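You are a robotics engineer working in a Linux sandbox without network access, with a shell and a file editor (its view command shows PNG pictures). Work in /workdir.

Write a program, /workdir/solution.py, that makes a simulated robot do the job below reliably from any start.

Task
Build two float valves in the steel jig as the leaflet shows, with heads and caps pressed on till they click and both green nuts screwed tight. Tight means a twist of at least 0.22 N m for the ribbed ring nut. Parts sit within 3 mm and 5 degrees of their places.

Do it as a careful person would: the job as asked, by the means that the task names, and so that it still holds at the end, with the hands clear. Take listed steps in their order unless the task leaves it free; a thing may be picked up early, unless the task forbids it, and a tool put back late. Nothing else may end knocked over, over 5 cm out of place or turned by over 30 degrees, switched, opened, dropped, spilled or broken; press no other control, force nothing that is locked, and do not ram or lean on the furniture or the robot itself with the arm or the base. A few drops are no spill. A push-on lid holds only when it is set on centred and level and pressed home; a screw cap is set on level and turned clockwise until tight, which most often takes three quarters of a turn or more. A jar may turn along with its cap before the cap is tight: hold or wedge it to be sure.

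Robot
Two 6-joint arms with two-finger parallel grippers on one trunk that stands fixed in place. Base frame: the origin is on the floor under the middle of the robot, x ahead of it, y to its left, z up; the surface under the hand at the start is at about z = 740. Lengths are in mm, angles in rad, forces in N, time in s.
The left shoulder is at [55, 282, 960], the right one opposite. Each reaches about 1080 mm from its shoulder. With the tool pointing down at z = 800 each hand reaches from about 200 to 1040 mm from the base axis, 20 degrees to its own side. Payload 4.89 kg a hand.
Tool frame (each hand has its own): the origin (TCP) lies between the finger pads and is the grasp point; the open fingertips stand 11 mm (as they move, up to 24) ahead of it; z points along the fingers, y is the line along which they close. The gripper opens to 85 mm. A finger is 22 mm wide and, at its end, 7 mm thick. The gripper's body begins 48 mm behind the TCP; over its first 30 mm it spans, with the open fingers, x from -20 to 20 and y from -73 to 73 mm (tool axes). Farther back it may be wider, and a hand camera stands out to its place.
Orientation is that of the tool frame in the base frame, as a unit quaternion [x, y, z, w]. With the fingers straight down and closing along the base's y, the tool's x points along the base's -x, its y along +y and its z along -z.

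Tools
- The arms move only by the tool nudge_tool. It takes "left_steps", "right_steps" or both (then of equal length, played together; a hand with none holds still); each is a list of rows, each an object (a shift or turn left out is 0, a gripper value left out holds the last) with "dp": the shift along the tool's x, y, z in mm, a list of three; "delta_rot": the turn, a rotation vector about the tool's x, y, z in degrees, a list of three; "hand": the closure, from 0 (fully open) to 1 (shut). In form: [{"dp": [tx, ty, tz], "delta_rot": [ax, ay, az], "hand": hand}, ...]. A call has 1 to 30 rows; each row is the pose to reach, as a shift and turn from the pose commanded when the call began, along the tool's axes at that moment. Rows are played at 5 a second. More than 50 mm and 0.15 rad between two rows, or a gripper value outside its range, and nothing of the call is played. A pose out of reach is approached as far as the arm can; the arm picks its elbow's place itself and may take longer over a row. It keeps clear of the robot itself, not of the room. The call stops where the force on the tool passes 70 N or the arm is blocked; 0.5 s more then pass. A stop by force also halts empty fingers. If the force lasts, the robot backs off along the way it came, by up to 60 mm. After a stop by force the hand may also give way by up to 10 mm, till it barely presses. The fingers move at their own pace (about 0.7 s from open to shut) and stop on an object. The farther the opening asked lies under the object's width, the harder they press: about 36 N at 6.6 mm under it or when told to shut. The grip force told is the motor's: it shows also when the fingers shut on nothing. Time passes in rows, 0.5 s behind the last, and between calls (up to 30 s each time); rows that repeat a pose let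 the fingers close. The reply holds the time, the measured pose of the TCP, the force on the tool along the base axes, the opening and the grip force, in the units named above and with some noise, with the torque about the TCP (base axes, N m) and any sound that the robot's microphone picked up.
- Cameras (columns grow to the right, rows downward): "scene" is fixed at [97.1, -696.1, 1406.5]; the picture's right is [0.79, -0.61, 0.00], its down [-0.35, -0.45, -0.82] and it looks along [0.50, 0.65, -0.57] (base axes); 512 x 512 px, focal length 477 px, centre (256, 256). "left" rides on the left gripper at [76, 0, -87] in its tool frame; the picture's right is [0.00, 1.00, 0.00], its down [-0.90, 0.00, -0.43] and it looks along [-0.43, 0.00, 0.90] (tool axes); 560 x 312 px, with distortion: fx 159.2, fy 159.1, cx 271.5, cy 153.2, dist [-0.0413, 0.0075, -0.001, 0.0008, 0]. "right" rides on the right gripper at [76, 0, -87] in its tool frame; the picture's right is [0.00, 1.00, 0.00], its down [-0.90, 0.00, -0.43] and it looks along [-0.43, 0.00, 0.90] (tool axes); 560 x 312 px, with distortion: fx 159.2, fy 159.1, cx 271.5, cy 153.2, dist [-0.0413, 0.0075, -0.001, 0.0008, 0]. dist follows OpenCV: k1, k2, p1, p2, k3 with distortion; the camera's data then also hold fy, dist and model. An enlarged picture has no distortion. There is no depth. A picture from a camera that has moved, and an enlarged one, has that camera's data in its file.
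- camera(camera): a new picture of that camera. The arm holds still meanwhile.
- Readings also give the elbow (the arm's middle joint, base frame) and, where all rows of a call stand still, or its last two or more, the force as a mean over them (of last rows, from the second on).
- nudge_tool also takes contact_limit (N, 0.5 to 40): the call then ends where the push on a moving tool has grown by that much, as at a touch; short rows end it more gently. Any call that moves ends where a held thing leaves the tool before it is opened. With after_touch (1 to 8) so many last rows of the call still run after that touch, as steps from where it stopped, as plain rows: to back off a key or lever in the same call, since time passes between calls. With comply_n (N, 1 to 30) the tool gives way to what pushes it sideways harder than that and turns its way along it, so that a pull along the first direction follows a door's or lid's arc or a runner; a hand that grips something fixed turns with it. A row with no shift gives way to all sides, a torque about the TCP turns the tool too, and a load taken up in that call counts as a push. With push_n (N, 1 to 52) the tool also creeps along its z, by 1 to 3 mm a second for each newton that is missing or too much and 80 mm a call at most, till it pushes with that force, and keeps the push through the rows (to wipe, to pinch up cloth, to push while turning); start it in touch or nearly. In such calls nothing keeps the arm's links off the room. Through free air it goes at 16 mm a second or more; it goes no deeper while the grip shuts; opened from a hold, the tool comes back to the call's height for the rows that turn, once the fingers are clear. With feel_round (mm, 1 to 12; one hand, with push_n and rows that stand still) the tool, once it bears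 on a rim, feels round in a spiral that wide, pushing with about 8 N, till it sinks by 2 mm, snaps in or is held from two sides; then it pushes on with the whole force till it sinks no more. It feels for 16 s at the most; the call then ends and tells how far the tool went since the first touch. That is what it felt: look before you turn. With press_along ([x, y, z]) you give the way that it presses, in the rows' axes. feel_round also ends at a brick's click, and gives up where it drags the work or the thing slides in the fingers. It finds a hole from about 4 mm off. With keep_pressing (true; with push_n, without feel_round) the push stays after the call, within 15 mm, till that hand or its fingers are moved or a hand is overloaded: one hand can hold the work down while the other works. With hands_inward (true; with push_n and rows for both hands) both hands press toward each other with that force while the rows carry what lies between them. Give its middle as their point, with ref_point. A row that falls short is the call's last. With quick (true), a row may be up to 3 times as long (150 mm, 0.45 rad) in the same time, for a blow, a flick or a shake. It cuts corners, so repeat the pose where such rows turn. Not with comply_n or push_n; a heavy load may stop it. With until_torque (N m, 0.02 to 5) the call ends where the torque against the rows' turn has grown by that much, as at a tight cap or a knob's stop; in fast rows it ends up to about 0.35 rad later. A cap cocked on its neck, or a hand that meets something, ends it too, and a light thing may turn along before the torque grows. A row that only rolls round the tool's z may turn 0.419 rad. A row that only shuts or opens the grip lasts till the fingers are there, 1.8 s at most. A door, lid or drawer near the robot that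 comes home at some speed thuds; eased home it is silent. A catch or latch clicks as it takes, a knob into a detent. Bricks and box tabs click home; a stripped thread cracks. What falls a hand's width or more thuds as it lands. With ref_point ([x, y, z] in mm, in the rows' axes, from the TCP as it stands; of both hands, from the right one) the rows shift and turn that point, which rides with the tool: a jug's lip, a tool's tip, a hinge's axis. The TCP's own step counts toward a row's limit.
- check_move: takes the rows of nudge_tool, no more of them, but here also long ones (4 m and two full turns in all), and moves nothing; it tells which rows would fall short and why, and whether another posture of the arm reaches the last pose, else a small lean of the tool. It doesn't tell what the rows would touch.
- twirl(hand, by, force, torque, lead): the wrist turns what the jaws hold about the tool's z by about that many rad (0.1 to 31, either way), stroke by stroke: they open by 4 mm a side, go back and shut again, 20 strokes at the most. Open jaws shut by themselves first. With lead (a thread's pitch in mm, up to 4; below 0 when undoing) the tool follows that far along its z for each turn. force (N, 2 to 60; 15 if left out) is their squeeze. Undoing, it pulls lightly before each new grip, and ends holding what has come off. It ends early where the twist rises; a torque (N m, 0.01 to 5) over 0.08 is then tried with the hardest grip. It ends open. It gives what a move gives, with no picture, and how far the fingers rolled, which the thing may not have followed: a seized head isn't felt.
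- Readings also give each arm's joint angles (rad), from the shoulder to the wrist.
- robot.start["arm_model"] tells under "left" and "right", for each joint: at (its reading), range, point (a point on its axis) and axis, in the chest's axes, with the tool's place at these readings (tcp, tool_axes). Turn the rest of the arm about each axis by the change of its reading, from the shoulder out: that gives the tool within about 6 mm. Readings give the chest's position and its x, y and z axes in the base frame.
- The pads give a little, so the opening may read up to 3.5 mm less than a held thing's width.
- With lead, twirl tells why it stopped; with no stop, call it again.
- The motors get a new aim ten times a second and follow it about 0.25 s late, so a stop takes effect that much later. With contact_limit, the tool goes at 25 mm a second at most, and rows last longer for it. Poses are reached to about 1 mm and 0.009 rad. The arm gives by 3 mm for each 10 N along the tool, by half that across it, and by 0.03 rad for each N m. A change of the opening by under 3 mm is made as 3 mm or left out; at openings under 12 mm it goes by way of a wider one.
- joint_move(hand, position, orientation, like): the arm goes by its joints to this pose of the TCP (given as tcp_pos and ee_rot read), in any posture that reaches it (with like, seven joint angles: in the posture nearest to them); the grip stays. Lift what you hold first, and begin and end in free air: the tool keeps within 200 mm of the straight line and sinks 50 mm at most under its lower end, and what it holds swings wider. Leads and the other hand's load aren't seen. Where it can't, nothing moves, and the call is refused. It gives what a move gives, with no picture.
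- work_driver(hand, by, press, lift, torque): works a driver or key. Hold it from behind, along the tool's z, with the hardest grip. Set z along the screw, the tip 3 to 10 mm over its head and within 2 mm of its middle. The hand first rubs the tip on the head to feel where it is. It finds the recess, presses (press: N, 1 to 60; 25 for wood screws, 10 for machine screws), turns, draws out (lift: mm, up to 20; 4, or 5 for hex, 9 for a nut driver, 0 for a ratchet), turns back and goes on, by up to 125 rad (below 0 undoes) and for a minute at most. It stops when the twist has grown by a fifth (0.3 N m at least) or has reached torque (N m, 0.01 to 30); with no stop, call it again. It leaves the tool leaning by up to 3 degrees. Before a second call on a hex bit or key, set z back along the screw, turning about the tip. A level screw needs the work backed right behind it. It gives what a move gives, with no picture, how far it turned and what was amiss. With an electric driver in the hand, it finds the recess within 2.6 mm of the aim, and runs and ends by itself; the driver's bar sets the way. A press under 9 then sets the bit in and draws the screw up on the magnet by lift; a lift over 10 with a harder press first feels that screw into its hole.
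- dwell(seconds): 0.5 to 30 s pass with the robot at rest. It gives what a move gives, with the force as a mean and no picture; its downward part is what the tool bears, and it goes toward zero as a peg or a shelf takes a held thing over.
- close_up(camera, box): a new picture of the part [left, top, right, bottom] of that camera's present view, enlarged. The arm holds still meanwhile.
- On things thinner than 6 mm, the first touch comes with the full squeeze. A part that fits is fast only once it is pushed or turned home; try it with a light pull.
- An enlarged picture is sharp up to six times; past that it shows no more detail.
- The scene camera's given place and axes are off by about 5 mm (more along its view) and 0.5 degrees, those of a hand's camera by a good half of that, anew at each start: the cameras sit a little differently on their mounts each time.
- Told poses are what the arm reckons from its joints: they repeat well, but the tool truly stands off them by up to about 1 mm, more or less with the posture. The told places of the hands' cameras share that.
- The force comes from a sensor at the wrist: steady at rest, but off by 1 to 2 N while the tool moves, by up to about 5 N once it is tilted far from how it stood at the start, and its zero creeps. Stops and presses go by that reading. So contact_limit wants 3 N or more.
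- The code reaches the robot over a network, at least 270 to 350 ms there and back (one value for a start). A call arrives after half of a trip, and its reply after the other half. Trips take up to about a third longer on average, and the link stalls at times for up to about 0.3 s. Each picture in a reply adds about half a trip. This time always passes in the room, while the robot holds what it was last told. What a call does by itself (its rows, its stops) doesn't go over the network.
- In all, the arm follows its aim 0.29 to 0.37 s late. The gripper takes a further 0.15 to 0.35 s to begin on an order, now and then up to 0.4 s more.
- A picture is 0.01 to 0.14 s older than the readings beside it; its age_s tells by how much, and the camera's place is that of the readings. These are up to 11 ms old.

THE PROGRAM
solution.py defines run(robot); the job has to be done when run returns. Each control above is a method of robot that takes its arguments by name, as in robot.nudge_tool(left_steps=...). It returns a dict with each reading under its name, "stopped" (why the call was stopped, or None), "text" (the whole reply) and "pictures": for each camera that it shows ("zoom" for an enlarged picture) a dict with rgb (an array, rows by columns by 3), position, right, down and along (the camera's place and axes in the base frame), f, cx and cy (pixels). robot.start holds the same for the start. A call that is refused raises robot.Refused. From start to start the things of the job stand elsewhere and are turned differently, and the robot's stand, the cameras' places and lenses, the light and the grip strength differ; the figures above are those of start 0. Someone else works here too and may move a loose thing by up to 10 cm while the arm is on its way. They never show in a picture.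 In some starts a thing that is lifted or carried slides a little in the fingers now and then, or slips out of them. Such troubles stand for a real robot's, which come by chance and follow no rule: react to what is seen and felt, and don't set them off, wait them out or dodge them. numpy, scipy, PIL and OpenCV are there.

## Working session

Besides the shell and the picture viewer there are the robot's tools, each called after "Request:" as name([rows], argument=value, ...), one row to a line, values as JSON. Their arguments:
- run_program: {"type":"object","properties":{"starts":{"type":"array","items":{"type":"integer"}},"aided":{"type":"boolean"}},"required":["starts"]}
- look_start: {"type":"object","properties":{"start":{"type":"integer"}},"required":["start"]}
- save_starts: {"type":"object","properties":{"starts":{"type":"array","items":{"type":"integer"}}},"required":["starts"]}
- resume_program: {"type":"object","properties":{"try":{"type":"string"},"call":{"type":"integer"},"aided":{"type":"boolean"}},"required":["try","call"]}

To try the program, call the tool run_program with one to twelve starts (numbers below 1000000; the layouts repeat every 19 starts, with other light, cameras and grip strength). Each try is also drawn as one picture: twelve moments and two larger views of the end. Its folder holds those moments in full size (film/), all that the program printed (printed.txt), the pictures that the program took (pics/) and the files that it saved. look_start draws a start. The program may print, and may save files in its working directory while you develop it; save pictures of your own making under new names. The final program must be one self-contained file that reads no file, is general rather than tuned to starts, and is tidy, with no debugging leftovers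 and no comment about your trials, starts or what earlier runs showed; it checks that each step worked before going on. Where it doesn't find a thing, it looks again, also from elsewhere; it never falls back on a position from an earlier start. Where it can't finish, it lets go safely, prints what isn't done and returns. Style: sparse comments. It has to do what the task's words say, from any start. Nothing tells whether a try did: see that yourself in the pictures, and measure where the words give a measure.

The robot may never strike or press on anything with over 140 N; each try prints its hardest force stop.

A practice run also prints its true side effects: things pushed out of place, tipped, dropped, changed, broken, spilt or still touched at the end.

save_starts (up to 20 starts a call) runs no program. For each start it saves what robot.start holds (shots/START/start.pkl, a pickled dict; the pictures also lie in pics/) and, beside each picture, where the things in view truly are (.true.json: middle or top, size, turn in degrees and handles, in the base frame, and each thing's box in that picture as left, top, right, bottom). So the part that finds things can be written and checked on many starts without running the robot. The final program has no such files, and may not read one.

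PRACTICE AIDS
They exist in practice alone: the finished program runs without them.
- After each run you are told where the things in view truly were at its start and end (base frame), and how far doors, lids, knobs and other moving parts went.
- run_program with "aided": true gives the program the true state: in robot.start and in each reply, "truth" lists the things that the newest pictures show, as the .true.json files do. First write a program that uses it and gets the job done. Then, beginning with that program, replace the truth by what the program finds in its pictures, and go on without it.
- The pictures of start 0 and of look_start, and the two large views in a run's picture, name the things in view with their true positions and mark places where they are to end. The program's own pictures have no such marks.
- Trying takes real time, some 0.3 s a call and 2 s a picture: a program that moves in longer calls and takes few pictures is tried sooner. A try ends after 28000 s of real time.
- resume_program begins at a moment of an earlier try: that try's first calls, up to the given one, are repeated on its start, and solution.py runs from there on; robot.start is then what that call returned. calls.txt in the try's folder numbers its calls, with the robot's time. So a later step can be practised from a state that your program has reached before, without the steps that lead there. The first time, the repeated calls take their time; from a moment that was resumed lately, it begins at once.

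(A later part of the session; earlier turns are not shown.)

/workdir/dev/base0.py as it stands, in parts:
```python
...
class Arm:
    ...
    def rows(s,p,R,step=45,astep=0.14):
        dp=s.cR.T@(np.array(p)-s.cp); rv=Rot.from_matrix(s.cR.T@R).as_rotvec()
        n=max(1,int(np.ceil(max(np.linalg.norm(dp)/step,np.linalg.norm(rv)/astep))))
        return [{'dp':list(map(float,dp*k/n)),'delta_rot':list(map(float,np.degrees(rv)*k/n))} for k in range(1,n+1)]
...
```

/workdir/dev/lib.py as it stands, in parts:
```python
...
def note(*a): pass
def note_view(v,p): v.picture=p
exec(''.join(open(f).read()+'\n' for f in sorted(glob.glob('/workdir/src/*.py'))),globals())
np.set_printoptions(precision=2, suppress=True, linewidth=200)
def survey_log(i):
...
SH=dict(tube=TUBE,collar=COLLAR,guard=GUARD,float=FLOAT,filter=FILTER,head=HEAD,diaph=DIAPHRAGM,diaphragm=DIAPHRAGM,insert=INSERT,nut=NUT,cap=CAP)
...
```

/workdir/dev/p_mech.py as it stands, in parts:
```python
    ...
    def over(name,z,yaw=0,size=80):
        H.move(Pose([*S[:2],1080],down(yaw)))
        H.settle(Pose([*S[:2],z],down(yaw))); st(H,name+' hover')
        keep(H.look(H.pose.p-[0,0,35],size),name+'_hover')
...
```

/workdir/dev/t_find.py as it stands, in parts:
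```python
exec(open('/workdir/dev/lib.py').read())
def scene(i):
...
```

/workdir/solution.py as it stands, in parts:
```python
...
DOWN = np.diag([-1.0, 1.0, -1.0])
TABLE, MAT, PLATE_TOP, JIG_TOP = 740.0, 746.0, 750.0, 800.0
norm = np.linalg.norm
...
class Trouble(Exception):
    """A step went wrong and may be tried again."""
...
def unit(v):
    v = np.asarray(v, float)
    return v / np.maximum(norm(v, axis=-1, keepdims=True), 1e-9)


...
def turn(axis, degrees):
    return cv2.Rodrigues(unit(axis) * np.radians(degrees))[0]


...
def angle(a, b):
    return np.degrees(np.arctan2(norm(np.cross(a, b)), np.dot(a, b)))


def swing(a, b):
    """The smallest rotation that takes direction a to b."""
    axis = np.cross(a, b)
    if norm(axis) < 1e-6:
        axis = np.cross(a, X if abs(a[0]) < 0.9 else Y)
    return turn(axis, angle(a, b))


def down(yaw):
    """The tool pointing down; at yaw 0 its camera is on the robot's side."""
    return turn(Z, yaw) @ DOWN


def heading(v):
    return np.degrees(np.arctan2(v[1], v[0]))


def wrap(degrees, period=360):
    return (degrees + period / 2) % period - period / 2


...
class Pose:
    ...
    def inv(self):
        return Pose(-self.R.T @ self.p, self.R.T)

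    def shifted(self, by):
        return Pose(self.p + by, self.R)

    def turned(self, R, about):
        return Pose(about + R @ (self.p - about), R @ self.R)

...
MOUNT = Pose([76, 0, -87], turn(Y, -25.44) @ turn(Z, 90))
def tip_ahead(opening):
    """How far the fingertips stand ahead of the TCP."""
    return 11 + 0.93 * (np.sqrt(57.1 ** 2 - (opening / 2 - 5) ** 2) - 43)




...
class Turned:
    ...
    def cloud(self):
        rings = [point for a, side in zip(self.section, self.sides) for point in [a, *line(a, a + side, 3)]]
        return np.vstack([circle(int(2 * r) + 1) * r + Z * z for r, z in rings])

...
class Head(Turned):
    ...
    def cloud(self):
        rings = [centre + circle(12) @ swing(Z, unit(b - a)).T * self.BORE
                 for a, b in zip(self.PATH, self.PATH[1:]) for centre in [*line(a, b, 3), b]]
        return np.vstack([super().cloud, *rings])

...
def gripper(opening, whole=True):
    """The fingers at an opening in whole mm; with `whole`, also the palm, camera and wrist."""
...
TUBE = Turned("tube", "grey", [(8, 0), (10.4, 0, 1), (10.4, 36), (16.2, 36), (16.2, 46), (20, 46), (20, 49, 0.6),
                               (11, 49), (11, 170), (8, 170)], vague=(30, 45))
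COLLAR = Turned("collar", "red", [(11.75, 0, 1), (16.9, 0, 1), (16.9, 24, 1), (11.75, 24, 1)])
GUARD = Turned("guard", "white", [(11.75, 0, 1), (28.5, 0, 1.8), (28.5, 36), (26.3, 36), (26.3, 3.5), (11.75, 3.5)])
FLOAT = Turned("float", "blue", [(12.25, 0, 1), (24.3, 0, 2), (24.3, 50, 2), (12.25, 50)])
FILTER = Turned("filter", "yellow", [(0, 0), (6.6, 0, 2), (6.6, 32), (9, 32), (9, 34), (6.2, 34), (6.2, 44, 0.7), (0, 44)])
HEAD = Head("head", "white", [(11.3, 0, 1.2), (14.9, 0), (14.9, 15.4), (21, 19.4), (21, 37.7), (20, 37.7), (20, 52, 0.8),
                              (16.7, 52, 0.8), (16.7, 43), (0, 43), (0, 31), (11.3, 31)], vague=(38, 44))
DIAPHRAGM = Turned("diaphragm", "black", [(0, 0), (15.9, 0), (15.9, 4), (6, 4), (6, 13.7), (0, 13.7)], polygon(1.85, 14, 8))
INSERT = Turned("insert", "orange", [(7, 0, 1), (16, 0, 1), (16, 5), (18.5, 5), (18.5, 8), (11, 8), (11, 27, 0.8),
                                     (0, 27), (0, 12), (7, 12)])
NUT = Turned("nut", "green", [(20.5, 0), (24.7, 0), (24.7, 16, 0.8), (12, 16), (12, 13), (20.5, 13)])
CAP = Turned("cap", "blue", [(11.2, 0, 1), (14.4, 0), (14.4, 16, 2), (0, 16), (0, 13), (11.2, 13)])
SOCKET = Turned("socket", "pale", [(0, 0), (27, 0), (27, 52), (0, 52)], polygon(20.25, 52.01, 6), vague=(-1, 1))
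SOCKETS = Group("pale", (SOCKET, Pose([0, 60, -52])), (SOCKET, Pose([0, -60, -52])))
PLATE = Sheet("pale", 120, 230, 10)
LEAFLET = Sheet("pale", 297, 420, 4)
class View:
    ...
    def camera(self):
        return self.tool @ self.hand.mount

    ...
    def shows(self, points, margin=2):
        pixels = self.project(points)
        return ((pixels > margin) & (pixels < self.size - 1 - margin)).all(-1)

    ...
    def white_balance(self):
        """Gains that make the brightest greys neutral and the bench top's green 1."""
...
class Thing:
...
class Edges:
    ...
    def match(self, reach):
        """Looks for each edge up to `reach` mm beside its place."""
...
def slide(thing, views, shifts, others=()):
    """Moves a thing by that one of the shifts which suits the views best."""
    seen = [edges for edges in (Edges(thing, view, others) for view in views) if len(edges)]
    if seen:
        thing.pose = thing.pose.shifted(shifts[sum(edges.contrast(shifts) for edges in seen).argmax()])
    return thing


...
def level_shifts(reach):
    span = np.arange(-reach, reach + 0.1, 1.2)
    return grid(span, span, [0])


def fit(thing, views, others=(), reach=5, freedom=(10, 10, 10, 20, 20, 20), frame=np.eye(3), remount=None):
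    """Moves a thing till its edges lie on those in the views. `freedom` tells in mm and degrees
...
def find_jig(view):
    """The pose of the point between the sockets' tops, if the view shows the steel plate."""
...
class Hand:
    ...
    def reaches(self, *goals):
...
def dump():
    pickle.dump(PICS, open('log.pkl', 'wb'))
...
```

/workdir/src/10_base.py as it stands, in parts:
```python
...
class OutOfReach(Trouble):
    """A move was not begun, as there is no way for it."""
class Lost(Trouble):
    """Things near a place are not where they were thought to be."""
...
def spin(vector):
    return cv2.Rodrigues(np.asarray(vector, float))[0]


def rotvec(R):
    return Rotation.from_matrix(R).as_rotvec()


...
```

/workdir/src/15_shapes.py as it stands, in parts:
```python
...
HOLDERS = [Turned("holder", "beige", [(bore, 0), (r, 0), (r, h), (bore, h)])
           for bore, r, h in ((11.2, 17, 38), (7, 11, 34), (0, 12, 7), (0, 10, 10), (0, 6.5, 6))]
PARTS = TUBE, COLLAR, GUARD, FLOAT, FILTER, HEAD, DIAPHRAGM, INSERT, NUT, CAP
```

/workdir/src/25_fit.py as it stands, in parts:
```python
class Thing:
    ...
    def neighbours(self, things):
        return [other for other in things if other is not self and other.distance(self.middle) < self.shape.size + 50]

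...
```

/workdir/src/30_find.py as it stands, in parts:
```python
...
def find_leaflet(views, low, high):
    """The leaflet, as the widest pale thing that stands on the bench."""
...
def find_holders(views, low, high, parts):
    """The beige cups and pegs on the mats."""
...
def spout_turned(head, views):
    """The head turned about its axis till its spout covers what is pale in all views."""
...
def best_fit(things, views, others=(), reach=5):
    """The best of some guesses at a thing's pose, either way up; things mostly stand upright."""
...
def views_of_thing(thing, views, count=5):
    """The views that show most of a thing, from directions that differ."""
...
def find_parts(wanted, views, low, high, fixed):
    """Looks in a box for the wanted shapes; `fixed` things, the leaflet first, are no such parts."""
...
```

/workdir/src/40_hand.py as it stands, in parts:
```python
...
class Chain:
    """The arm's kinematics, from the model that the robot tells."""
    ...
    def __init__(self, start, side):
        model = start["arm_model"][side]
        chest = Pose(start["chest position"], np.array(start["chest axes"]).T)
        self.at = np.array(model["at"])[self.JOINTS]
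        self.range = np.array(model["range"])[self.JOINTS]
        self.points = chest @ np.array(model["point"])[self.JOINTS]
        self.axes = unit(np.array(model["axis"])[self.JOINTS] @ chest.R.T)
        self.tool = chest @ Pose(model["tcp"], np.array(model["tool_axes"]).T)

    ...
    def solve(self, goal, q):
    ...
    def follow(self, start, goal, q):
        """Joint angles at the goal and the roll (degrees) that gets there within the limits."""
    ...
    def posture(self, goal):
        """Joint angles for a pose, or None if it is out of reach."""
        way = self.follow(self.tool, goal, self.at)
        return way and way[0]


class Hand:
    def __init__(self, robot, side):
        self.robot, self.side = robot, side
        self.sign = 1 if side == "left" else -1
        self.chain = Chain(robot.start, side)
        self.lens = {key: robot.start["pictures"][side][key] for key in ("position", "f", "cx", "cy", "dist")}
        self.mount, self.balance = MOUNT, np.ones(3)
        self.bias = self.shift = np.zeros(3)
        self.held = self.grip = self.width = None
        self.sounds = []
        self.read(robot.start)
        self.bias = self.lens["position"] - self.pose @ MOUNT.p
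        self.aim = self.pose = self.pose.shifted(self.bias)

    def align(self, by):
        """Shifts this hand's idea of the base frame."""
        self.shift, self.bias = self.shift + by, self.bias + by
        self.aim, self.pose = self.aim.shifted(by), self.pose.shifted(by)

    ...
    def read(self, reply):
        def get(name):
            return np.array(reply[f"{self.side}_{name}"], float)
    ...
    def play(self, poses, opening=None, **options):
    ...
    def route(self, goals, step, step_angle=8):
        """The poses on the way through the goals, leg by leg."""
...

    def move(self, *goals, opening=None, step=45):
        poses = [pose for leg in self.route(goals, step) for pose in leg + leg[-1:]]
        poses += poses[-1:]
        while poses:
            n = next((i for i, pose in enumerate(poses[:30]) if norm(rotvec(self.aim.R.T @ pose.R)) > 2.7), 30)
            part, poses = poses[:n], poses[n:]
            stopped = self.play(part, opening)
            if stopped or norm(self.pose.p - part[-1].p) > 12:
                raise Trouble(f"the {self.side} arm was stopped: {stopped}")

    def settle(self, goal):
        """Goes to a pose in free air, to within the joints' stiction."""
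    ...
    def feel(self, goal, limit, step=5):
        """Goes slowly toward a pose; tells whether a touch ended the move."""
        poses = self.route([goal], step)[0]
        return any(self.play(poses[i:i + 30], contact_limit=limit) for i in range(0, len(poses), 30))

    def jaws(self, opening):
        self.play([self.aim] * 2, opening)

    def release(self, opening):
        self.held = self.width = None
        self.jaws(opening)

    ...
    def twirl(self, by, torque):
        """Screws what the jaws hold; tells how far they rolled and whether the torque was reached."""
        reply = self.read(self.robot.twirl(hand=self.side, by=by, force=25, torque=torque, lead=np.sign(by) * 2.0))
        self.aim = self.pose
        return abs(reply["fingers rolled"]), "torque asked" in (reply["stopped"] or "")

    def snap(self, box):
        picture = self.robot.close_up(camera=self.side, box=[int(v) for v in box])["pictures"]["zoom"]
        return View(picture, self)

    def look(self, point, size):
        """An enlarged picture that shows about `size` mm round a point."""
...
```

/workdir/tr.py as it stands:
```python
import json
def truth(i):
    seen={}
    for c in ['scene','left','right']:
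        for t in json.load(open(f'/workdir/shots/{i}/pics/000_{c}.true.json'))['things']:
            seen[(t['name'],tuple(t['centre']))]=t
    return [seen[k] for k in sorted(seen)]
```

```bash
cd /workdir && cat > src/50_plan.py <<'E'


# The width that the pads meet, the place on the part's axis, and how far the fingertips reach past it.
HOLDS = {
    TUBE: {"top": [(22, 170, 28)], "side": [(22, h, 9) for h in (100, 118, 82, 66)], "bottom": [(20.8, 0, 25)]},
    COLLAR: {"top": [(33.8, 24, 16), (33.8, 24, 10)], "side": [(33.8, 12, 10)]},
    GUARD: {"top": [(57, 36, 18), (57, 36, 11)], "side": [(57, 18, 12)], "bottom": [(57, 0, 18)]},
    FLOAT: {"top": [(48.6, 50, 16), (48.6, 50, 11)], "side": [(48.6, 15, 12)], "bottom": [(48.6, 0, 16)]},
    FILTER: {"top": [(12.4, 44, 9)], "side": [(13.2, 17, 5.5), (13.2, 12, 5.5)], "bottom": [(13.2, 0, 16)]},
    HEAD: {"top": [(40, 52, 13)], "side": [(40, 50, 10), (42, 30, 10)], "bottom": [(29.8, 0, 12)]},
    DIAPHRAGM: {"top": [(11.5, 13.7, 8)], "side": [(31.8, 2, 8)], "bottom": [(31.8, 0, 5)]},
    INSERT: {"top": [(22, 27, 16), (22, 27, 11)], "side": [(37, 0, 10)], "bottom": [(37, 0, 10)]},
    NUT: {"top": [(49.4, 16, 13), (49.4, 16, 9)], "side": [(49.4, 8, 12)], "bottom": [(49.4, 0, 12)]},
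    CAP: {"top": [(28.8, 16, 12), (28.8, 16, 8)], "side": [(28.8, 8, 9)], "bottom": [(28.8, 0, 12)]},
}
# The tool's lean from the part's axis, its roll, and what that costs.
STANCES = {
    "top": [(0, 0, 0)],
    "side": [(lean, roll, 100 + abs(lean - 88) * 0.7 + roll / 3) for lean in (90, 75, 60, 105, 120) for roll in (0, 180)],
    "bottom": [(180, 0, 220)],
}
Grip = namedtuple("Grip", "kind width depth pose cost opening")
CRUISE = JIG_TOP + 15


@lru_cache(maxsize=None)
def grips(shape):
    """All ways to hold a shape, each with the tool's pose in the shape's frame."""
    found = []
    for kind, holds in HOLDS[shape].items():
        for rank, (width, height, depth) in enumerate(holds):
            for lean, roll, cost in STANCES[kind]:
                for around in range(0, 360, 10 if kind == "side" else 6):
                    R = turn(Z, around) @ turn(Y, -lean) @ DOWN @ turn(Z, roll)
                    pose = Pose(Z * height, R).back(tip_ahead(width) - depth)
                    if shape is not HEAD or gripper(round(width + 4)).distance(pose.inv() @ shape.cloud).min() > 0:
                        own = cost + rank * (4 if shape is TUBE else 15)
                        found += [Grip(kind, width, depth, pose, own + dearer, width + slack)
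                                  for slack, dearer in ((13, 0), (7, 12))]
    return found


def yaw_of(R):
    return heading(-(swing(R[:, 2], -Z) @ R)[:, 0])


def lowest(pose, opening, held=None):
    points = gripper(round(opening)).cloud
    points = np.vstack([points, held.cloud]) if held else points
    return (points @ pose.R[2]).min() + pose.p[2]


class Room:
    """What a hand has to keep clear of: things, and balls that cover the other arm."""
    FAR = 30

    def __init__(self, hand, things, balls):
        self.hand, self.balls = hand, balls
        self.tree = cKDTree(np.vstack([thing.cloud for thing in things]), balanced_tree=False, compact_nodes=False)

    def gap(self, pose, opening, held=None):
        """How near the gripper, and what it holds, come to anything."""
        body, back = gripper(round(opening)), pose.inv()
        near = back @ self.tree.data[self.tree.query_ball_point(pose @ [10, 0, -75], 115 + self.FAR)]
        gap = min(body.distance(near).min(initial=self.FAR), body.distance(back @ self.balls).min() - Chain.RADIUS)
        if held:
            gap = min(gap, self.tree.query(pose @ held.cloud[::7], distance_upper_bound=self.FAR)[0].min())
        return gap

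    def arm_gap(self, q):
        balls = self.hand.chain.balls(q)
        gaps = (self.tree.query(balls, distance_upper_bound=Chain.RADIUS + self.FAR)[0].min(), balls[:, 2].min() - MAT,
                norm(balls[:, None] - self.balls, axis=-1).min() - Chain.RADIUS)
        return min(gaps) - Chain.RADIUS

    def passable(self, goals, opening):
        """Whether the way through the goals is free; it may be narrow only over its ends."""
        hand, q = self.hand, self.hand.q
        try:
            poses = [pose for leg in hand.route(goals, 20) for pose in leg]
        except OutOfReach:
            return False
        ends = [(end.p[:2], min(self.gap(end, opening, hand.held) - 1.5, 6)) for end in (hand.aim, goals[-1])]
        for pose in poses:
            margin = min(18, *(gap + 0.25 * norm(pose.p[:2] - place) for place, gap in ends))
            q = hand.chain.solve(pose, q)
            if q is None or self.gap(pose, opening, hand.held) < margin or self.arm_gap(q) < 5:
                return False
        return True

    def way(self, goal, opening, middle):
        """The lowest free way to a pose: straight, or up, across and down, if need be by way of the middle."""
        start, held = self.hand.aim, self.hand.held
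        floor = min(lowest(end, opening, held) for end in (start, goal))
        if (floor > CRUISE or norm(goal.p - start.p) < 110) and self.passable([goal], opening):
            return [goal]
        base = max(CRUISE - lowest(Pose([0, 0, 0], end.R), opening, held) for end in (start, goal))
        for pull in (0, 0.25, 0.5, 1):
            for z in np.arange(max(base, min(start.p[2], goal.p[2])), 1190, 35):
                a, b = (Pose([*end.p[:2] + pull * (middle.p - end.p)[:2], max(z, end.p[2] * (1 - pull))], end.R)
                        for end in (start, goal))
                for vias in ([a, b], [a, Pose(b.p, a.R), b], [a, Pose(a.p, b.R), b])[:3 if pull < 1 else 1]:
                    goals = [via for via, last in zip(vias + [goal], [start] + vias) if not same(via, last)]
                    if goals and self.passable(goals, opening):
                        return goals
        return None

    def best_grip(self, thing, extra=lambda grip, pose: 0):
        """The cheapest grip on a thing that the hand can reach from above, with its whole cost."""
        floor = MAT if thing.cloud[:, 2].min() > MAT - 2.5 else TABLE
        options = []
        for grip in grips(thing.shape):
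            if -thing.pose.R[2] @ grip.pose.axis > np.cos(np.radians(55)):
                pose = thing.pose @ grip.pose
                cost = grip.cost + 0.02 * angle(pose.axis, -Z) ** 2 + 0.06 * abs(yaw_of(pose.R)) + extra(grip, pose)
                options.append((cost, grip, pose))
        best, least = None, np.inf
        for cost, grip, pose in sorted(options, key=lambda option: option[0]):
            if cost >= least:
                break
            tips = min(lowest(pose, opening) for opening in (grip.width, grip.opening))
            gap = self.gap(pose, grip.opening)
            cost += 4 * max(MAT + 1 - tips, 0) + 6 * max(9 - gap, 0)
            if tips < floor + 0.3 or gap < 1 or cost >= least:
                continue
            above = [pose.back(by) for by in (15, 30, 50, approach(thing, grip))]
            cost += 8 * max(min(gap, 9) - min(self.gap(step, grip.opening) for step in above), 0)
            postures = [self.hand.chain.posture(step) for step in (pose, above[-1].back(15))] if cost < least else [None]
            if all(q is not None and self.arm_gap(q) > 8 for q in postures):
                best, least = grip, cost
        return best, least


def approach(thing, grip):
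    """How far back from a grip the fingertips are well clear of the thing."""
    return tip_ahead(grip.opening) - (grip.pose.inv() @ thing.shape.cloud)[:, 2].min() + 30 if grip.kind != "side" \
        else grip.depth + thing.shape.radius + 30


def same(a, b):
    return norm(a.p - b.p) < 1 and norm(a.R - b.R) < 0.01
E
cat > src/55_bench.py <<'E'


class Valve:
    def __init__(self, name, socket):
        self.name, self.parts = name, {SOCKET: socket}

    @property
    def top(self):
        """The point on the valve's axis at the height of its highest part."""
        return max((part.top for part in self.parts.values()), key=lambda point: point[2])


class Bench:
    """Knows where things are, and moves the hands among them."""

    def __init__(self, robot):
        self.hands = [Hand(robot, "left"), Hand(robot, "right")]
        self.jig = self.leaflet = None
        self.fixed, self.loose, self.valves = [], [], []

    def other(self, hand):
        return self.hands[hand is self.hands[0]]

    def hand_at(self, place):
        return self.hands[int(place[1] < self.jig.p[1])]

    def things(self):
        return self.fixed + self.loose + [part for valve in self.valves for part in valve.parts.values()]

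    def near(self, hand, thing):
        """What may hide a thing from a hand's camera."""
        return thing.neighbours(self.things() + [self.other(hand).body])

    def room(self, hand, but=None):
        other = self.other(hand)
        bodies = [other.body] + ([other.load] if other.held and not but else [])
        return Room(hand, [thing for thing in self.things() if thing is not but] + bodies, other.chain.balls(other.q))

    def home(self, hand):
        return Pose(self.jig.p + [-70, hand.sign * 330, 250], DOWN)

    def travel(self, hand, goal, opening=None):
        middle = self.jig.shifted([-70, hand.sign * 150, 0])
        goals = self.room(hand).way(goal, max(hand.opening, opening or 0), middle)
        if not goals:
            raise OutOfReach(f"the {hand.side} arm has no free way to {goal.p.round()}")
        note("way", hand.side, [g.p.round() for g in goals])
        hand.move(*goals, opening=opening)

    def try_travel(self, hand, goal, opening=None):
        if hand.chain.posture(goal) is None or self.room(hand).gap(goal, max(hand.opening, opening or 0), hand.held) < 8:
            return False
        try:
            self.travel(hand, goal, opening)
        except OutOfReach:
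            return False
        return True

    def park(self, hand):
        if norm(hand.aim.p - self.home(hand).p) > 20:
            self.travel(hand, self.home(hand))

    def look_round(self, hand, thing, pose, shifts, count, opening=None):
        """Views of a thing from the first few places round a pose that are free."""
        views = []
        for shift in shifts:
            if len(views) < count and self.try_travel(hand, pose @ Pose(shift), opening):
                views.append(hand.look(thing.middle, 2 * thing.shape.size + 30))
        if not views:
            raise OutOfReach(f"the {hand.side} hand can't get to look at the {thing.shape.name}")
        return views

    def learn_jig(self):
        """Finds the jig with each hand, and from it how the cameras sit."""
        for hand in self.hands[::-1]:
            other = self.other(hand)
            other.move(Pose([560, other.sign * 380, 1080], DOWN))
            for x, y in ((660, 0), (560, 0), (660, 150), (560, -150), (760, 100)):
                hand.move(Pose([x, hand.sign * (40 + y) - 35, 1060], DOWN))
                view = hand.snap([130, 20, 420, 180])
                hand.balance = view.white_balance()
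                jig = find_jig(view)
                if jig and self.calibrate(hand, jig):
                    break
            else:
                raise Trouble("the jig was not found")
        self.fixed = [Thing(PLATE, self.jig @ Pose([-60, 0, PLATE_TOP - JIG_TOP]))]
        self.valves = [Valve(hand.side, Thing(SOCKET, self.jig @ pose)) for hand, (_, pose) in zip(self.hands, SOCKETS.members)]

    def calibrate(self, hand, jig):
        views = []
        for R, distance in ((DOWN, 260), (turn(X, -25 * hand.sign) @ DOWN, 200), (turn(Y, -25) @ DOWN, 175),
                            (down(90), 150), (DOWN, 150), (down(-90), 150)):
            pose = Pose(jig.p, R).back(distance)
            if hand.reaches(pose):
                hand.move(pose)
                views += [hand.look(jig @ [0, y, 0], 80) for y in (60, -60)]
        hand.mount = MOUNT
        sockets = calibrate(hand, views, jig) if len(views) >= 6 else None
        note("calibrated", hand.side, len(views), sockets and (sockets.pose.p, sockets.support), hand.mount.p - MOUNT.p)
        if not sockets or sockets.support < 0.3:
            return False
        self.jig = self.jig or Pose([*sockets.pose.p[:2], JIG_TOP], sockets.pose.R)
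        hand.align(self.jig.p - sockets.pose.p)
        return True

    def sweep(self, hand, spots):
        """Wide views from above these spots; the hand leans to see those that it can't get over."""
        views = []
        self.park(self.other(hand))
        for x, y in spots:
            for lean, z in ((0, 1010), (0, 1050), (15, 1010), (30, 990), (40, 960)):
                if self.try_travel(hand, Pose([x - 5.5 * lean, y, z], turn(Y, -lean) @ DOWN), 85):
                    views.append(hand.snap([135, 22, 409, 175]))
                    break
        return views

    def survey(self, rows=(-60, 80, 220), columns=(110, 270, 430)):
        """Looks over the whole bench."""
        views = []
        for hand in self.hands:
            spots = [self.jig.p[:2] + [x, hand.sign * y] for i, x in enumerate(rows) for y in columns[::(-1) ** i]]
            views += self.sweep(hand, spots)
        low, high = self.jig.p[:2] + [min(rows) - 160, -max(columns) - 210], self.jig.p[:2] + [400, max(columns) + 210]
        low = np.r_[low, TABLE]
        first = self.leaflet is None
        if first:
            self.leaflet = find_leaflet(views, low, high)
            if self.leaflet is None:
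                raise Trouble("the leaflet was not found")
            self.fixed.insert(0, self.leaflet)
        self.update(views, low, high)
        if first:
            self.fixed += find_holders(views, low, high, self.loose)

    def search(self, place):
        """Looks again at the bench round a place."""
        hand = self.hand_at(place)
        spots = [place[:2] + [x, y] for x, y in ((-60, -110), (-60, 110), (0, 0), (70, 110), (70, -110))]
        self.update(self.sweep(hand, spots), np.r_[place[:2] - 170, TABLE], place[:2] + 170)

    def missing(self):
        known = self.things() + [hand.held for hand in self.hands if hand.held]
        return [shape for shape in PARTS for _ in range(2 - sum(thing.shape is shape for thing in known))]

    def update(self, views, low, high):
        """Forgets the loose parts in a box that are no longer there, and looks for all that are missing."""
        for thing in list(self.loose):
            seen = [view for view in views_of_thing(thing, views) if view.shows(thing.middle, 10)]
            if len(seen) > 1 and (low[:2] < thing.middle[:2]).all() and (thing.middle[:2] < high).all():
                fit(thing, seen, thing.neighbours(self.things()), reach=2.5, freedom=(3, 3, 1, 5, 5, 5))
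                if thing.support < 0.45:
                    note("gone", thing.shape.name, thing.middle, thing.support)
                    self.loose.remove(thing)
        if self.missing() and views:
            found = find_parts(self.missing(), views, low, high, [thing for thing in self.things() if thing.shape not in HOLDERS])
            note("found", [(t.shape.name, t.middle.round(), round(t.tilt), round(t.support, 2)) for t in found])
            self.loose += found
E
cat > src/60_job.py <<'E'


# The height of each part's lower end in the finished valve, and the part that it goes onto.
SEATS = {TUBE: (757, SOCKET), COLLAR: (806, TUBE), GUARD: (830, TUBE), FLOAT: (833.5, TUBE), FILTER: (895, TUBE),
         HEAD: (909, TUBE), DIAPHRAGM: (952, HEAD), INSERT: (956, HEAD), NUT: (952, INSERT), CAP: (971, INSERT)}
# How far over its seat a part may come to rest before it is turned or pressed home.
SHORT = {TUBE: 10, HEAD: 14, NUT: 9, CAP: 13}
TIGHT = 0.35
STEREO = [(-20, 45, 0), (-20, -45, 0), (0, 0, 0), (25, 35, -10), (25, -35, -10), (0, 0, -40)]


class Job(Bench):
    """Builds the valves, step by step."""

    def spout_error(self, head):
        return wrap(heading(head.pose.R[:, 0]) - heading(-self.jig.R[:, 1]))

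    def choose_grip(self, hand, thing, room=None):
        def extra(grip, pose):
            cost = sum(40 for R in self.failed if norm(pose.R - R) < 0.8)
            if thing.shape is HEAD and grip.kind == "top":
                cost += 0.004 * wrap(yaw_of(grip.pose.R) - 90) ** 2
            return cost
        return (room or self.room(hand, thing)).best_grip(thing, extra)

    def locate(self, hand, thing):
        """Looks at a loose part from near by and returns the grip to take it with."""
        grip = self.choose_grip(hand, thing)[0]
        if grip is None:
            raise Lost(f"there is no way to grip the {thing.shape.name}", thing.middle)
        above = (thing.pose @ grip.pose).back(approach(thing, grip) + 10)
        views, others = self.look_round(hand, thing, above, STEREO, 3, grip.opening), self.near(hand, thing)
        guess = slide(Thing(thing.shape, thing.pose), views, level_shifts(7), others)
        best = best_fit([guess, Thing(thing.shape, thing.pose)], views, others)
        note_fit("locate", best, views, others)
        if min(best.support, best.latest) < 0.42:
            raise Lost(f"the {thing.shape.name} has gone from its place", thing.middle)
        thing.pose = settled(best, views, others).pose
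        return views

    def take(self, hand, thing, views):
        """Closes the fingers on a part that has just been looked at."""
        grip = self.choose_grip(hand, thing)[0]
        if grip is None:
            raise Lost(f"there is no way to grip the {thing.shape.name}", thing.middle)
        goal = thing.pose @ grip.pose
        note("grip", hand.side, thing.shape.name, grip.kind, grip.depth, grip.opening, goal.p, yaw_of(goal.R), angle(goal.axis, -Z))
        above = goal.back(approach(thing, grip))
        self.travel(hand, above, grip.opening)
        hand.settle(above)
        try:
            if hand.feel(goal, 8, 10) and norm(hand.pose.p - goal.p) > 3.5:
                self.failed.append(goal.R)
                raise Lost(f"the fingers met something at the {thing.shape.name}", thing.middle)
            views, others = views + [hand.look(thing.middle, min(2 * thing.shape.size + 20, 110))], self.near(hand, thing)
            fit(thing, views, others, reach=1.5, freedom=(1, 1, 1, 1, 1, 2))
            note_fit("take", thing, views, others)
            if thing.latest < 0.3:
                raise Lost(f"the {thing.shape.name} has gone from between the fingers", thing.middle)
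            hand.jaws(max(grip.width - 12, 0))
            if abs(hand.opening - grip.width + 0.7) > 3 or hand.squeeze < 5:
                self.failed.append(goal.R)
                raise Lost(f"the fingers didn't close on the {thing.shape.name}", thing.middle)
        except Lost:
            hand.jaws(grip.opening)
            hand.move(above, step=20)
            raise
        hand.held, hand.grip, hand.width = Thing(thing.shape, centred(hand.pose.inv() @ thing.pose)), grip, hand.opening

    def lift(self, hand):
        """Draws a part straight back till it is free."""
        room = self.room(hand)
        goals = [hand.aim.back(by) for by in range(45, 200, 15)]
        hand.move(next((goal for goal in goals if room.gap(goal, hand.opening, hand.held) > 8), goals[0]), step=15)

    def fetch(self, shape):
        """Picks up the handiest loose part of a shape."""
        if not any(thing.shape is shape for thing in self.loose):
            self.survey(*SEARCHES[self.surveys % len(SEARCHES)])
            self.surveys += 1
        options = []
        for thing in self.loose:
            if thing.shape is shape:
                hand = self.hand_at(thing.middle)
                cost = self.choose_grip(hand, thing)[1]
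                if cost == np.inf:
                    hand = self.other(hand)
                    cost = self.choose_grip(hand, thing)[1] + 50
                options.append((cost, hand, thing))
        if not options:
            raise Trouble(f"no {shape.name} was found")
        _, hand, thing = min(options, key=lambda option: option[0])
        self.park(self.other(hand))
        try:
            self.take(hand, thing, self.locate(hand, thing))
        finally:
            self.loose.remove(thing)
        self.lift(hand)
        return hand

    def feel_hold(self, hand):
        """Finds how the part lies in the fingers now; it may have slid."""
        load = hand.load
        views = [hand.look(load.middle, 2 * load.shape.size + 25)]
        slide(load, views, np.outer(np.arange(-2, 14.1, 0.7), -Z))
        fit(load, views, reach=2.5, freedom=(0.6, 0.3, 4, 0.5, 2, 2), frame=hand.pose.R)
        note_fit("hold", load, views, [])
        note("in hand", hand.held.pose.p, (hand.pose.inv() @ load.pose).p, angle(load.pose.axis, hand.load.pose.axis))
        if load.support > 0.3:
            hand.held.pose = hand.pose.inv() @ load.pose

    def offer(self, giver):
        """The pose in which one hand shows its part so that the other can take it from above."""
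        taker, room, held = self.other(giver), self.room(giver), giver.held
        turns = []
        for yaw in (25, 45, 5, 65):
            for roll in (0, 180, 90, -90):
                R = turn(Z, -giver.sign * yaw) @ turn(Y, -90) @ DOWN @ turn(Z, roll)
                tilt = angle(R @ held.pose.axis, Z)
                turns.append((0, swing(R @ held.pose.axis, Z) @ R) if tilt < 45 else (1, R))
        best, least = None, np.inf
        for rank, R in sorted(turns, key=lambda pair: pair[0]):
            for spot in ([-125, 0, 130], [-125, 0, 180], [-150, -50 * giver.sign, 150]):
                pose = Pose(self.jig.p + spot, R)
                q = giver.chain.posture(pose)
                if least > 60 + 100 * rank and q is not None and min(room.gap(pose, giver.opening, held), room.arm_gap(q)) > 12:
                    shown = Room(taker, self.things() + [Thing(giver.body.shape, pose)], giver.chain.balls(q))
                    cost = self.choose_grip(taker, Thing(held.shape, pose @ held.pose), shown)[1]
                    best, least = (pose, cost) if cost < least else (best, least)
        if best is None:
            raise Trouble(f"the {held.shape.name} can't be handed over")
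        return best

    def hand_over(self, giver):
        taker = self.other(giver)
        self.park(taker)
        self.travel(giver, self.offer(giver))
        self.feel_hold(giver)
        thing = giver.load
        try:
            self.take(taker, thing, self.locate(taker, thing))
        except Lost as trouble:
            self.park(taker)
            raise Trouble(str(trouble))
        giver.release(giver.grip.opening)
        giver.move(giver.aim.back(giver.grip.depth + thing.shape.radius + 35), step=15)
        self.park(giver)
        return taker

    def upright(self, hand, point, yaw):
        """The tool's pose that stands the held part on a point."""
        R = swing(down(yaw) @ hand.held.pose.axis, Z) @ down(yaw)
        return Pose(point - R @ hand.held.pose.p, R)

    def yaw_over(self, hand, valve):
        """The turn of the tool for putting its part on a valve; None if that is out of reach."""
        wish = -self.spout_error(Thing(HEAD, Pose([0, 0, 0], DOWN) @ hand.held.pose)) if hand.held.shape is HEAD else 0
        room = self.room(hand)
        for yaw in sorted(np.r_[wish, -120:121:30], key=lambda yaw: abs(wrap(yaw - wish))):
            high, low = (self.upright(hand, valve.top + Z * z, yaw) for z in (25, 3))
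            postures = [hand.chain.posture(pose) for pose in (high, low)]
            if all(q is not None and room.arm_gap(q) > 5 for q in postures) and room.gap(low, hand.grip.opening) > 3:
                return yaw
        return None

    def aim_at(self, hand, valve, yaw):
        """Measures the held part and its mate, and stops just over the valve."""
        mate = valve.parts[SEATS[hand.held.shape][1]]
        end = Thing(CAP, Pose(mate.top - Z * 12))
        shifts = [(-45, 25, 0), (-45, -25, 0), (-10, 50, 0), (-10, -50, 0), (0, 0, 0)]
        views = self.look_round(hand, end if mate.shape is TUBE else mate, self.upright(hand, valve.top + Z * 25, yaw), shifts, 2)
        self.feel_hold(hand)
        seen, others = Thing(mate.shape, mate.pose), self.near(hand, mate)
        fit(seen, views, others, reach=2.5, freedom=(1.5, 1.5, 0.2, 0.3, 0.3, 2))
        note_fit("mate", seen, views, others)
        note("mate", mate.top, seen.top)
        if seen.support > 0.35:
            mate.pose = seen.pose
        hover = self.upright(hand, np.r_[mate.top[:2], valve.top[2] + 5], yaw)
        self.travel(hand, hover.shifted(Z * 15))
        hand.move(hover, step=15)
        hand.settle(hover)

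    def set_on(self, hand, valve, yaw):
        """Lowers the held part onto a valve, as far as it goes lightly or the fingers can go."""
        shape, room = hand.held.shape, self.room(hand)
        for attempt in range(3):
            self.aim_at(hand, valve, yaw)
            hover, seat = hand.aim, SEATS[shape][0]
            drop = next(z for z in np.arange(-2, 99.0)
                        if room.gap(hover.shifted(Z * (seat + z - hand.load.pose.p[2])), hand.width + 4) > 1.2 or z > 90)
            goal = hover.shifted(Z * (seat + drop - hand.load.pose.p[2]))
            enough = seat + max(SHORT.get(shape, 0), drop + 3, 2.5)
            hand.feel(goal, 10, 4)
            if hand.load.pose.p[2] > enough and attempt:
                hand.play([hand.aim] * 2, push_n=8, feel_round=4)
                hand.feel(Pose([*hand.aim.p[:2], goal.p[2]], hand.aim.R), 10, 4)
            note("set on", shape.name, valve.name, "bottom", hand.load.pose.p, "seat", seat, "drop", drop, hand.force)
            if hand.load.pose.p[2] <= enough:
                return
            hand.move(hover.shifted(Z * 15), step=15)
        raise Trouble(f"the {shape.name} doesn't go onto the {valve.name} valve")

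    def find_flats(self, hand):
        """Turns the tube under a light push till its hexagon sinks into the socket."""
        seat = SEATS[TUBE][0]
        for _ in range(16):
            if hand.load.pose.p[2] < seat + 2.5:
                return
            free = hand.force[2]
            hand.play([hand.aim.shifted(-Z * 2.5)] * 3)
            for _ in range(16):
                note("flats", hand.load.pose.p[2], hand.force[2] - free)
                if hand.force[2] - free < 3:
                    break
                hand.play([hand.aim.turned(turn(Z, 5), hand.load.top)] * 2)
            else:
                break
            hand.feel(hand.aim.shifted(-Z * 10), 8, 2)
        raise Trouble("the tube doesn't sink into its socket")

    def press(self, hand):
        for force in (25, 38):
            if "snap" not in hand.sounds:
                hand.feel(hand.aim.shifted(-Z * 28), force, 1)
        return "snap" in hand.sounds

    def screw(self, hand, valve):
        """Screws the nut tight while the other hand keeps the head from turning."""
        helper, head = self.other(hand), valve.parts[HEAD]
        hold = Pose([*head.top[:2], 926] - 7 * self.jig.R[:, 1], self.jig.R @ turn(Y, -80) @ DOWN).back(9.6)
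        self.travel(helper, hold.back(70), 70)
        helper.settle(hold.back(70))
        try:
            if helper.feel(hold, 8, 10):
                raise Trouble("the second hand doesn't get round the head")
            helper.jaws(43)
            if abs(helper.opening - 55) > 4:
                raise Trouble("the second hand doesn't hold the head")
            hand.held, rolled, tight = None, 0, False
            while not tight and rolled < 35:
                by, tight = hand.twirl(12, TIGHT)
                rolled += max(by, 1)
                note("twirl", by, tight, hand.pose.p)
        finally:
            helper.jaws(70)
            helper.move(hold.back(70), step=15)
            self.park(helper)
        if not tight:
            raise Trouble("the nut doesn't get tight")

    def let_go(self, hand, valve):
        hand.release(hand.width + 4 if hand.held else hand.opening)
        hand.move(Pose([*hand.aim.p[:2], max(valve.top[2] + 50, hand.aim.p[2] + 45)], hand.aim.R), step=15)

    def inspect(self, hand, valve, thing):
        """Looks whether a part sits in its place on a valve."""
        seat, mate = SEATS[thing.shape][0], valve.parts[SEATS[thing.shape][1]]
        thing.pose = Pose([*mate.top[:2], seat], turn(Z, heading(thing.pose.R[:, 0])))
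        above = Pose([*mate.top[:2], max(valve.top[2], thing.top[2]) + 55], DOWN)
        views, others = self.look_round(hand, thing, above, STEREO, 2, 60), self.near(hand, thing)
        if thing.shape is HEAD:
            thing.pose = spout_turned(thing, views).pose
        fit(thing, views, others, reach=4, freedom=(3, 3, 4, 4, 4, 20))
        note_fit("inspect", thing, views, others)
        off = thing.middle - [*mate.top[:2], seat + thing.shape.height / 2]
        note("inspect", thing.shape.name, valve.name, off, thing.tilt, thing.support)
        seated = thing.support > 0.35 and norm(off[:2]) < 3.5 and abs(off[2]) < 3 and thing.tilt < 6
        if seated:
            fit(thing, views, others, reach=1.5, freedom=(2, 2, 0.5, 0.5, 0.5, 5))
            thing.pose = Pose([*thing.top[:2], seat], turn(Z, heading(thing.pose.R[:, 0])))
        return seated

    def step(self, shape):
        hand = next((hand for hand in self.hands if hand.held), None) or self.fetch(shape)
        while hand.grip.kind != "top":
            hand = self.hand_over(hand)
        self.park(self.other(hand))
        for valve in self.valves[::hand.sign]:
            yaw = None if shape in valve.parts else self.yaw_over(hand, valve)
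            if yaw is not None:
                break
        else:
            raise OutOfReach(f"the {hand.side} hand can't bring the {shape.name} to its valve")
        hand.sounds.clear()
        self.set_on(hand, valve, yaw)
        if shape is TUBE:
            self.find_flats(hand)
        if shape in (HEAD, CAP) and not self.press(hand):
            raise Trouble(f"the {shape.name} didn't click")
        thing = hand.load
        if shape is NUT:
            self.screw(hand, valve)
        self.let_go(hand, valve)
        self.loose.append(thing)
        seated = self.inspect(hand, valve, thing)
        self.loose.remove(thing)
        if not seated:
            raise Lost(f"the {shape.name} doesn't sit right", valve.top)
        valve.parts[shape] = thing
        self.failed.clear()
        if shape in (HEAD, NUT):
            note("spout", self.spout_error(valve.parts[HEAD]))

    def build(self):
        self.failed, self.surveys = [], 0
        if not self.jig:
            self.learn_jig()
            self.survey()
        for shape in PARTS:
            troubles = 0
            while not all(shape in valve.parts for valve in self.valves):
                note_state(self)
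                try:
                    self.step(shape)
                except Trouble as trouble:
                    troubles += 1
                    note("TROUBLE", trouble)
                    if troubles > 3:
                        raise
                    if isinstance(trouble, Lost):
                        self.search(trouble.place)
        for hand in self.hands:
            self.park(hand)


SEARCHES = [((-60, 80, 220), (110, 270, 430)), ((-200, 0, 150), (0, 190, 350, 520))]


def centred(pose):
    """A part's pose in the tool after the pads have pushed its axis into the plane between them."""
    R = swing(pose.axis, unit(pose.axis * [1, 0, 1])) @ pose.R
    return Pose(pose.p * [1, 0, 1], R)


def settled(thing, views, others):
    """The thing stood exactly upright on a level, if the views agree."""
    for level in (MAT, TABLE, PLATE_TOP):
        if thing.tilt < 12 and abs(thing.pose.p[2] - level) < 2.5:
            other = Thing(thing.shape, Pose([*thing.middle[:2], level], turn(Z, heading(thing.pose.R[:, 0]))))
            fit(other, views, others, reach=2.5, freedom=(3, 3, 0.5, 0.01, 0.01, 10))
            note("settled", thing.tilt, thing.pose.p[2], thing.support, other.support)
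            if other.support > thing.support - 0.03:
                return other
    return thing


def run(robot):
    Job(robot).build()
E
python - <<'E'
s=open('/workdir/src/40_hand.py').read()
s=s.replace('''    def move(self, *goals, opening=None, step=45):''','''    def reaches(self, goal):
        return self.chain.follow(self.aim, goal, self.q) is not None

    def move(self, *goals, opening=None, step=45):''')
open('/workdir/src/40_hand.py','w').write(s)
E
cat > dev/devlog.py <<'E'


import pickle, sys, time, traceback, os
np.set_printoptions(precision=1, suppress=True, linewidth=250, legacy='1.25')
_LOG = open('log.txt', 'w', buffering=1)
_FITS, _VIEWS, _N = [], [], dict(calls=0, clock=0)
_SHAPES = {s.name: s for s in (*PARTS, SOCKET)} | {'plate': PLATE, 'leaflet': LEAFLET, 'sockets': SOCKETS} | {f'holder{i}': s for i, s in enumerate(HOLDERS)}
def _pack(t):
    name = next((k for k, s in _SHAPES.items() if s is t.shape), None)
    return (name or 'gripper%d' % round(2 * t.shape.centres[0][1] - 7), t.pose.p, t.pose.R)
def _unpack(t):
    return Thing(_SHAPES[t[0]], Pose(t[1], t[2]))
def note(*words):
    print(f"[{_N['calls']} {_N['clock']:.0f}s]", *(round(float(w), 2) if isinstance(w, (float, np.floating)) else w for w in words), file=_LOG)
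def note_view(view, picture):
    view.index = len(_VIEWS)
    _VIEWS.append(dict(call=_N['calls'], side=view.hand.side, opening=view.opening, shift=view.hand.shift, view=view,
                       pic={k: v for k, v in picture.items() if k != 'rgb'}))
def note_fit(tag, thing, views, others):
    note('  fit', len(_FITS), tag, thing.shape.name, thing.middle, 'tilt', thing.tilt, 'support', thing.support, 'latest', thing.latest)
    _FITS.append(dict(tag=tag, thing=_pack(thing), views=[v.index for v in views], others=[_pack(o) for o in others], support=thing.support))
def note_reply(hand, reply):
    _N['clock'] = reply['clock']
    if reply.get('stopped') or reply.get('heard'):
        note('    reply', hand.side, hand.pose.p, 'F', hand.force, 'open', hand.opening, (reply['stopped'] or '')[:110], reply.get('heard') or '')
def note_state(job):
    hands = [dict(mount=(h.mount.p, h.mount.R), balance=h.balance, bias=h.bias, shift=h.shift, aim=(h.aim.p, h.aim.R), width=h.width,
                  held=h.held and _pack(h.held), grip=h.grip and tuple(h.grip._replace(pose=(h.grip.pose.p, h.grip.pose.R)))) for h in job.hands]
    state = dict(hands=hands, jig=(job.jig.p, job.jig.R), fixed=[_pack(t) for t in job.fixed], loose=[_pack(t) for t in job.loose],
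                 valves=[(v.name, [_pack(t) for t in v.parts.values()]) for v in job.valves], start=_N['start'])
    note('STATE')
    _N.setdefault('states', {})[_N['calls']] = state
class _Counted:
    def __init__(self, robot):
        self._robot, self.Refused, self.start = robot, robot.Refused, robot.start
    def __getattr__(self, name):
        def call(**kw):
            reply = getattr(self._robot, name)(**kw)
            _N['calls'] += 1
            return reply
        return call
def _restore(job, state):
    for h, s in zip(job.hands, state['hands']):
        h.mount, h.balance, h.bias, h.shift, h.width = Pose(*s['mount']), s['balance'], s['bias'], s['shift'], s['width']
        h.read(h.robot.start)
        h.aim = Pose(*s['aim'])
        h.held = s['held'] and _unpack(s['held'])
        h.grip = s['grip'] and Grip(*s['grip'])._replace(pose=Pose(*s['grip'][3]))
    job.jig, job.fixed, job.loose = Pose(*state['jig']), [_unpack(t) for t in state['fixed']], [_unpack(t) for t in state['loose']]
    job.leaflet = job.fixed[0]
    for name, parts in state['valves']:
        parts = [_unpack(t) for t in parts]
        job.valves.append(Valve(name, parts[0]))
        job.valves[-1].parts = {t.shape: t for t in parts}
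_run = run
def run(robot):
    robot = _Counted(robot)
    keys = ('arm_model', 'chest position', 'chest axes', 'pictures')
    if RESUME:
        state = pickle.load(open(f'/workdir/runs/{RESUME[0]}/log.pkl', 'rb'))['states'][RESUME[1]]
        robot.start = dict(robot.start, **state['start'])
        _N['calls'] = RESUME[1]
        init = Job.__init__
        def restored(self, robot):
            init(self, robot)
            _restore(self, state)
        Job.__init__ = restored
    _N['start'] = {k: robot.start[k] for k in keys}
    _N['start']['pictures'] = {s: {k: v for k, v in p.items() if k != 'rgb'} for s, p in robot.start['pictures'].items()}
    t0 = time.process_time()
    try:
        _run(robot)
    except Exception as e:
        note(traceback.format_exc())
        print('ERR', repr(e))
    finally:
        note('END cpu', time.process_time() - t0)
        for v in _VIEWS:
            view = v.pop('view')
            v.update(mount=(view.hand.mount.p, view.hand.mount.R), balance=view.hand.balance)
        pickle.dump(dict(fits=_FITS, views=_VIEWS, states=_N.get('states')), open('log.pkl', 'wb'))
E
cat > dev/build.py <<'E'
"""python dev/build.py [final | RUN CALL]"""
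import glob, re, sys
src = ''.join(open(f).read() for f in sorted(glob.glob('/workdir/src/*.py')))
if sys.argv[1:] == ['final']:
    src = ''.join(l for l in src.splitlines(True) if not re.match(r'\s*note(_\w+)?\(', l))
else:
    src += '\nRESUME = %r\n' % ((sys.argv[1], int(sys.argv[2])) if sys.argv[1:] else None,) + open('/workdir/dev/devlog.py').read()
compile(src, 'solution.py', 'exec')
open('/workdir/solution.py', 'w').write(src)
E
python - <<'E'
s=open('/workdir/dev/lib.py').read()
s=s.replace("def note_view(v,p): v.picture=p\n","def note_view(v,p): v.picture=p\nnote_fit=note_reply=note_state=note\n")
open('/workdir/dev/lib.py','w').write(s)
E
python dev/build.py && echo ok
```

```text
ok
```

```bash
cd /workdir && cat > dev/dry.py <<'E'
"""kinematic dry run of the planner on detected layouts"""
import sys; args=sys.argv[1:]
exec(open('/workdir/dev/lib.py').read())
VERB='-v' in args; args=[a for a in args if a!='-v']
def note(*w):
    if VERB or w[0] in('TROUBLE',): print('   ',*w)
    if w[0]=='grip' and (w[3]!='top' or w[5]<DRY.width+10 and 0 or w[8]>25): print('   ',*[round(float(x)) if isinstance(x,float) else x for x in w])
def ok(thing,*a,**k): thing.support=thing.latest=1; thing.expected=100; return thing
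fit=slide=settled=spout_turned=ok
def best_fit(things,*a,**k): return ok(things[0])
Hand.look=Hand.snap=lambda s,*a: None
class Dry:
    width=0
    def __init__(s,i):
        s.start=pickle.load(open(f'/workdir/shots/{i}/start.pkl','rb')); s.r=dict(s.start); s.rows=0; s.calls=0
        s.ch={k:Chain(s.start,k) for k in('left','right')}
    def nudge_tool(s,left_steps=None,right_steps=None,contact_limit=None,**o):
        k='left' if left_steps else 'right'; rows=left_steps or right_steps; r=s.r; assert len(rows)<=30
        P=Pose(r[k+'_tcp_pos'],Rotation.from_quat(r[k+'_ee_rot']).as_matrix()); q=np.array(r[k+'_joint angles'])[Chain.JOINTS]
        r['heard']=None; r['stopped']=None; last=P; s.calls+=1; s.rows+=len(rows)+5
        if contact_limit and contact_limit>20: rows=rows[:1]; r['heard']='snap'
        for row in rows:
            T=P@Pose(row['dp'],spin(np.radians(row['delta_rot'])))
            assert norm(T.p-last.p)<50 and norm(rotvec(last.R.T@T.R))<0.419
            q=s.ch[k].solve(T,q); assert q is not None,T.p
            assert (q>s.ch[k].range[:,0]).all() and (q<s.ch[k].range[:,1]).all(),q
            last=T
            if 'hand' in row:
                w=85*(1-row['hand']); closing=sys._getframe(2).f_code.co_name=='jaws' and w<r[k+'_opening']
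                r[k+'_opening']=(w+12 if w else 11) if closing else w; r[k+'_gripper_force']=35 if closing else 0
        r[k+'_tcp_pos']=last.p; r[k+'_ee_rot']=Rotation.from_matrix(last.R).as_quat(); a=np.zeros(7); a[Chain.JOINTS]=q; r[k+'_joint angles']=a
        return r
    def twirl(s,**k): return dict(s.r,**{'fingers rolled':18,'stopped':'torque asked'})
for i in map(int,args):
    DRY=Dry(i); job=Job(DRY); F=pickle.load(open(f'/workdir/dev/fixed_{i}.pkl','rb'))
    job.jig=Pose(F['jig']); job.leaflet=Thing(LEAFLET,Pose(*F['leaf']))
    job.fixed=[job.leaflet,Thing(PLATE,job.jig@Pose([-60,0,-50]))]+[Thing(HOLDERS[k],Pose(p)) for k,p in F['holders']]
    job.valves=[Valve(h.side,Thing(SOCKET,job.jig@p)) for h,(_,p) in zip(job.hands,SOCKETS.members)]
    job.loose=[Thing(SH[n],Pose(p,R)) for n,p,R in pickle.load(open(f'/workdir/dev/found_{i}.pkl','rb'))]
    for t in job.loose:
        if t.tilt<7 or t.shape is DIAPHRAGM: t.pose=Pose([*t.middle[:2],MAT if t.pose.p[2]>743 else TABLE],turn(Z,heading(t.pose.R[:,0])))
    job.search=lambda p: None
    def nosurvey(*a): raise Trouble('survey')
    t0=time.time(); print('layout',i,job.jig.p)
    n=sum(len(job.sweep(h,[job.jig.p[:2]+[x,h.sign*y] for k,x in enumerate((-60,80,220)) for y in (110,270,430)[::(-1)**k]])) for h in job.hands)
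    job.survey=nosurvey
    try: job.build()
    except Trouble as e: print('   FAILED',e)
    print('    views',n,'cpu %.0f'%(time.time()-t0),'calls',DRY.calls,'sim %.0f s'%(DRY.rows/5),'spouts',[round(job.spout_error(v.parts[HEAD])) for v in job.valves if HEAD in v.parts],flush=True)
E
export OMP_NUM_THREADS=1 OPENBLAS_NUM_THREADS=1; python dev/dry.py 0 17
```

```text
layout 0 [610. -40. 800.]
    views 18 cpu 12 calls 373 sim 803 s spouts [0, 0]
layout 17 [660.  10. 800.]
    grip left tube side 9 35 [797.04 558.23 772.27] 89 6
    TROUBLE the left arm can't reach [477.  37. 930.]
    TROUBLE the left arm has no free way to [ 590.  340. 1050.]
    TROUBLE the left arm has no free way to [ 590.  340. 1050.]
    TROUBLE the left arm has no free way to [ 590.  340. 1050.]
   FAILED the left arm has no free way to [ 590.  340. 1050.]
    views 18 cpu 4 calls 36 sim 82 s spouts []
```

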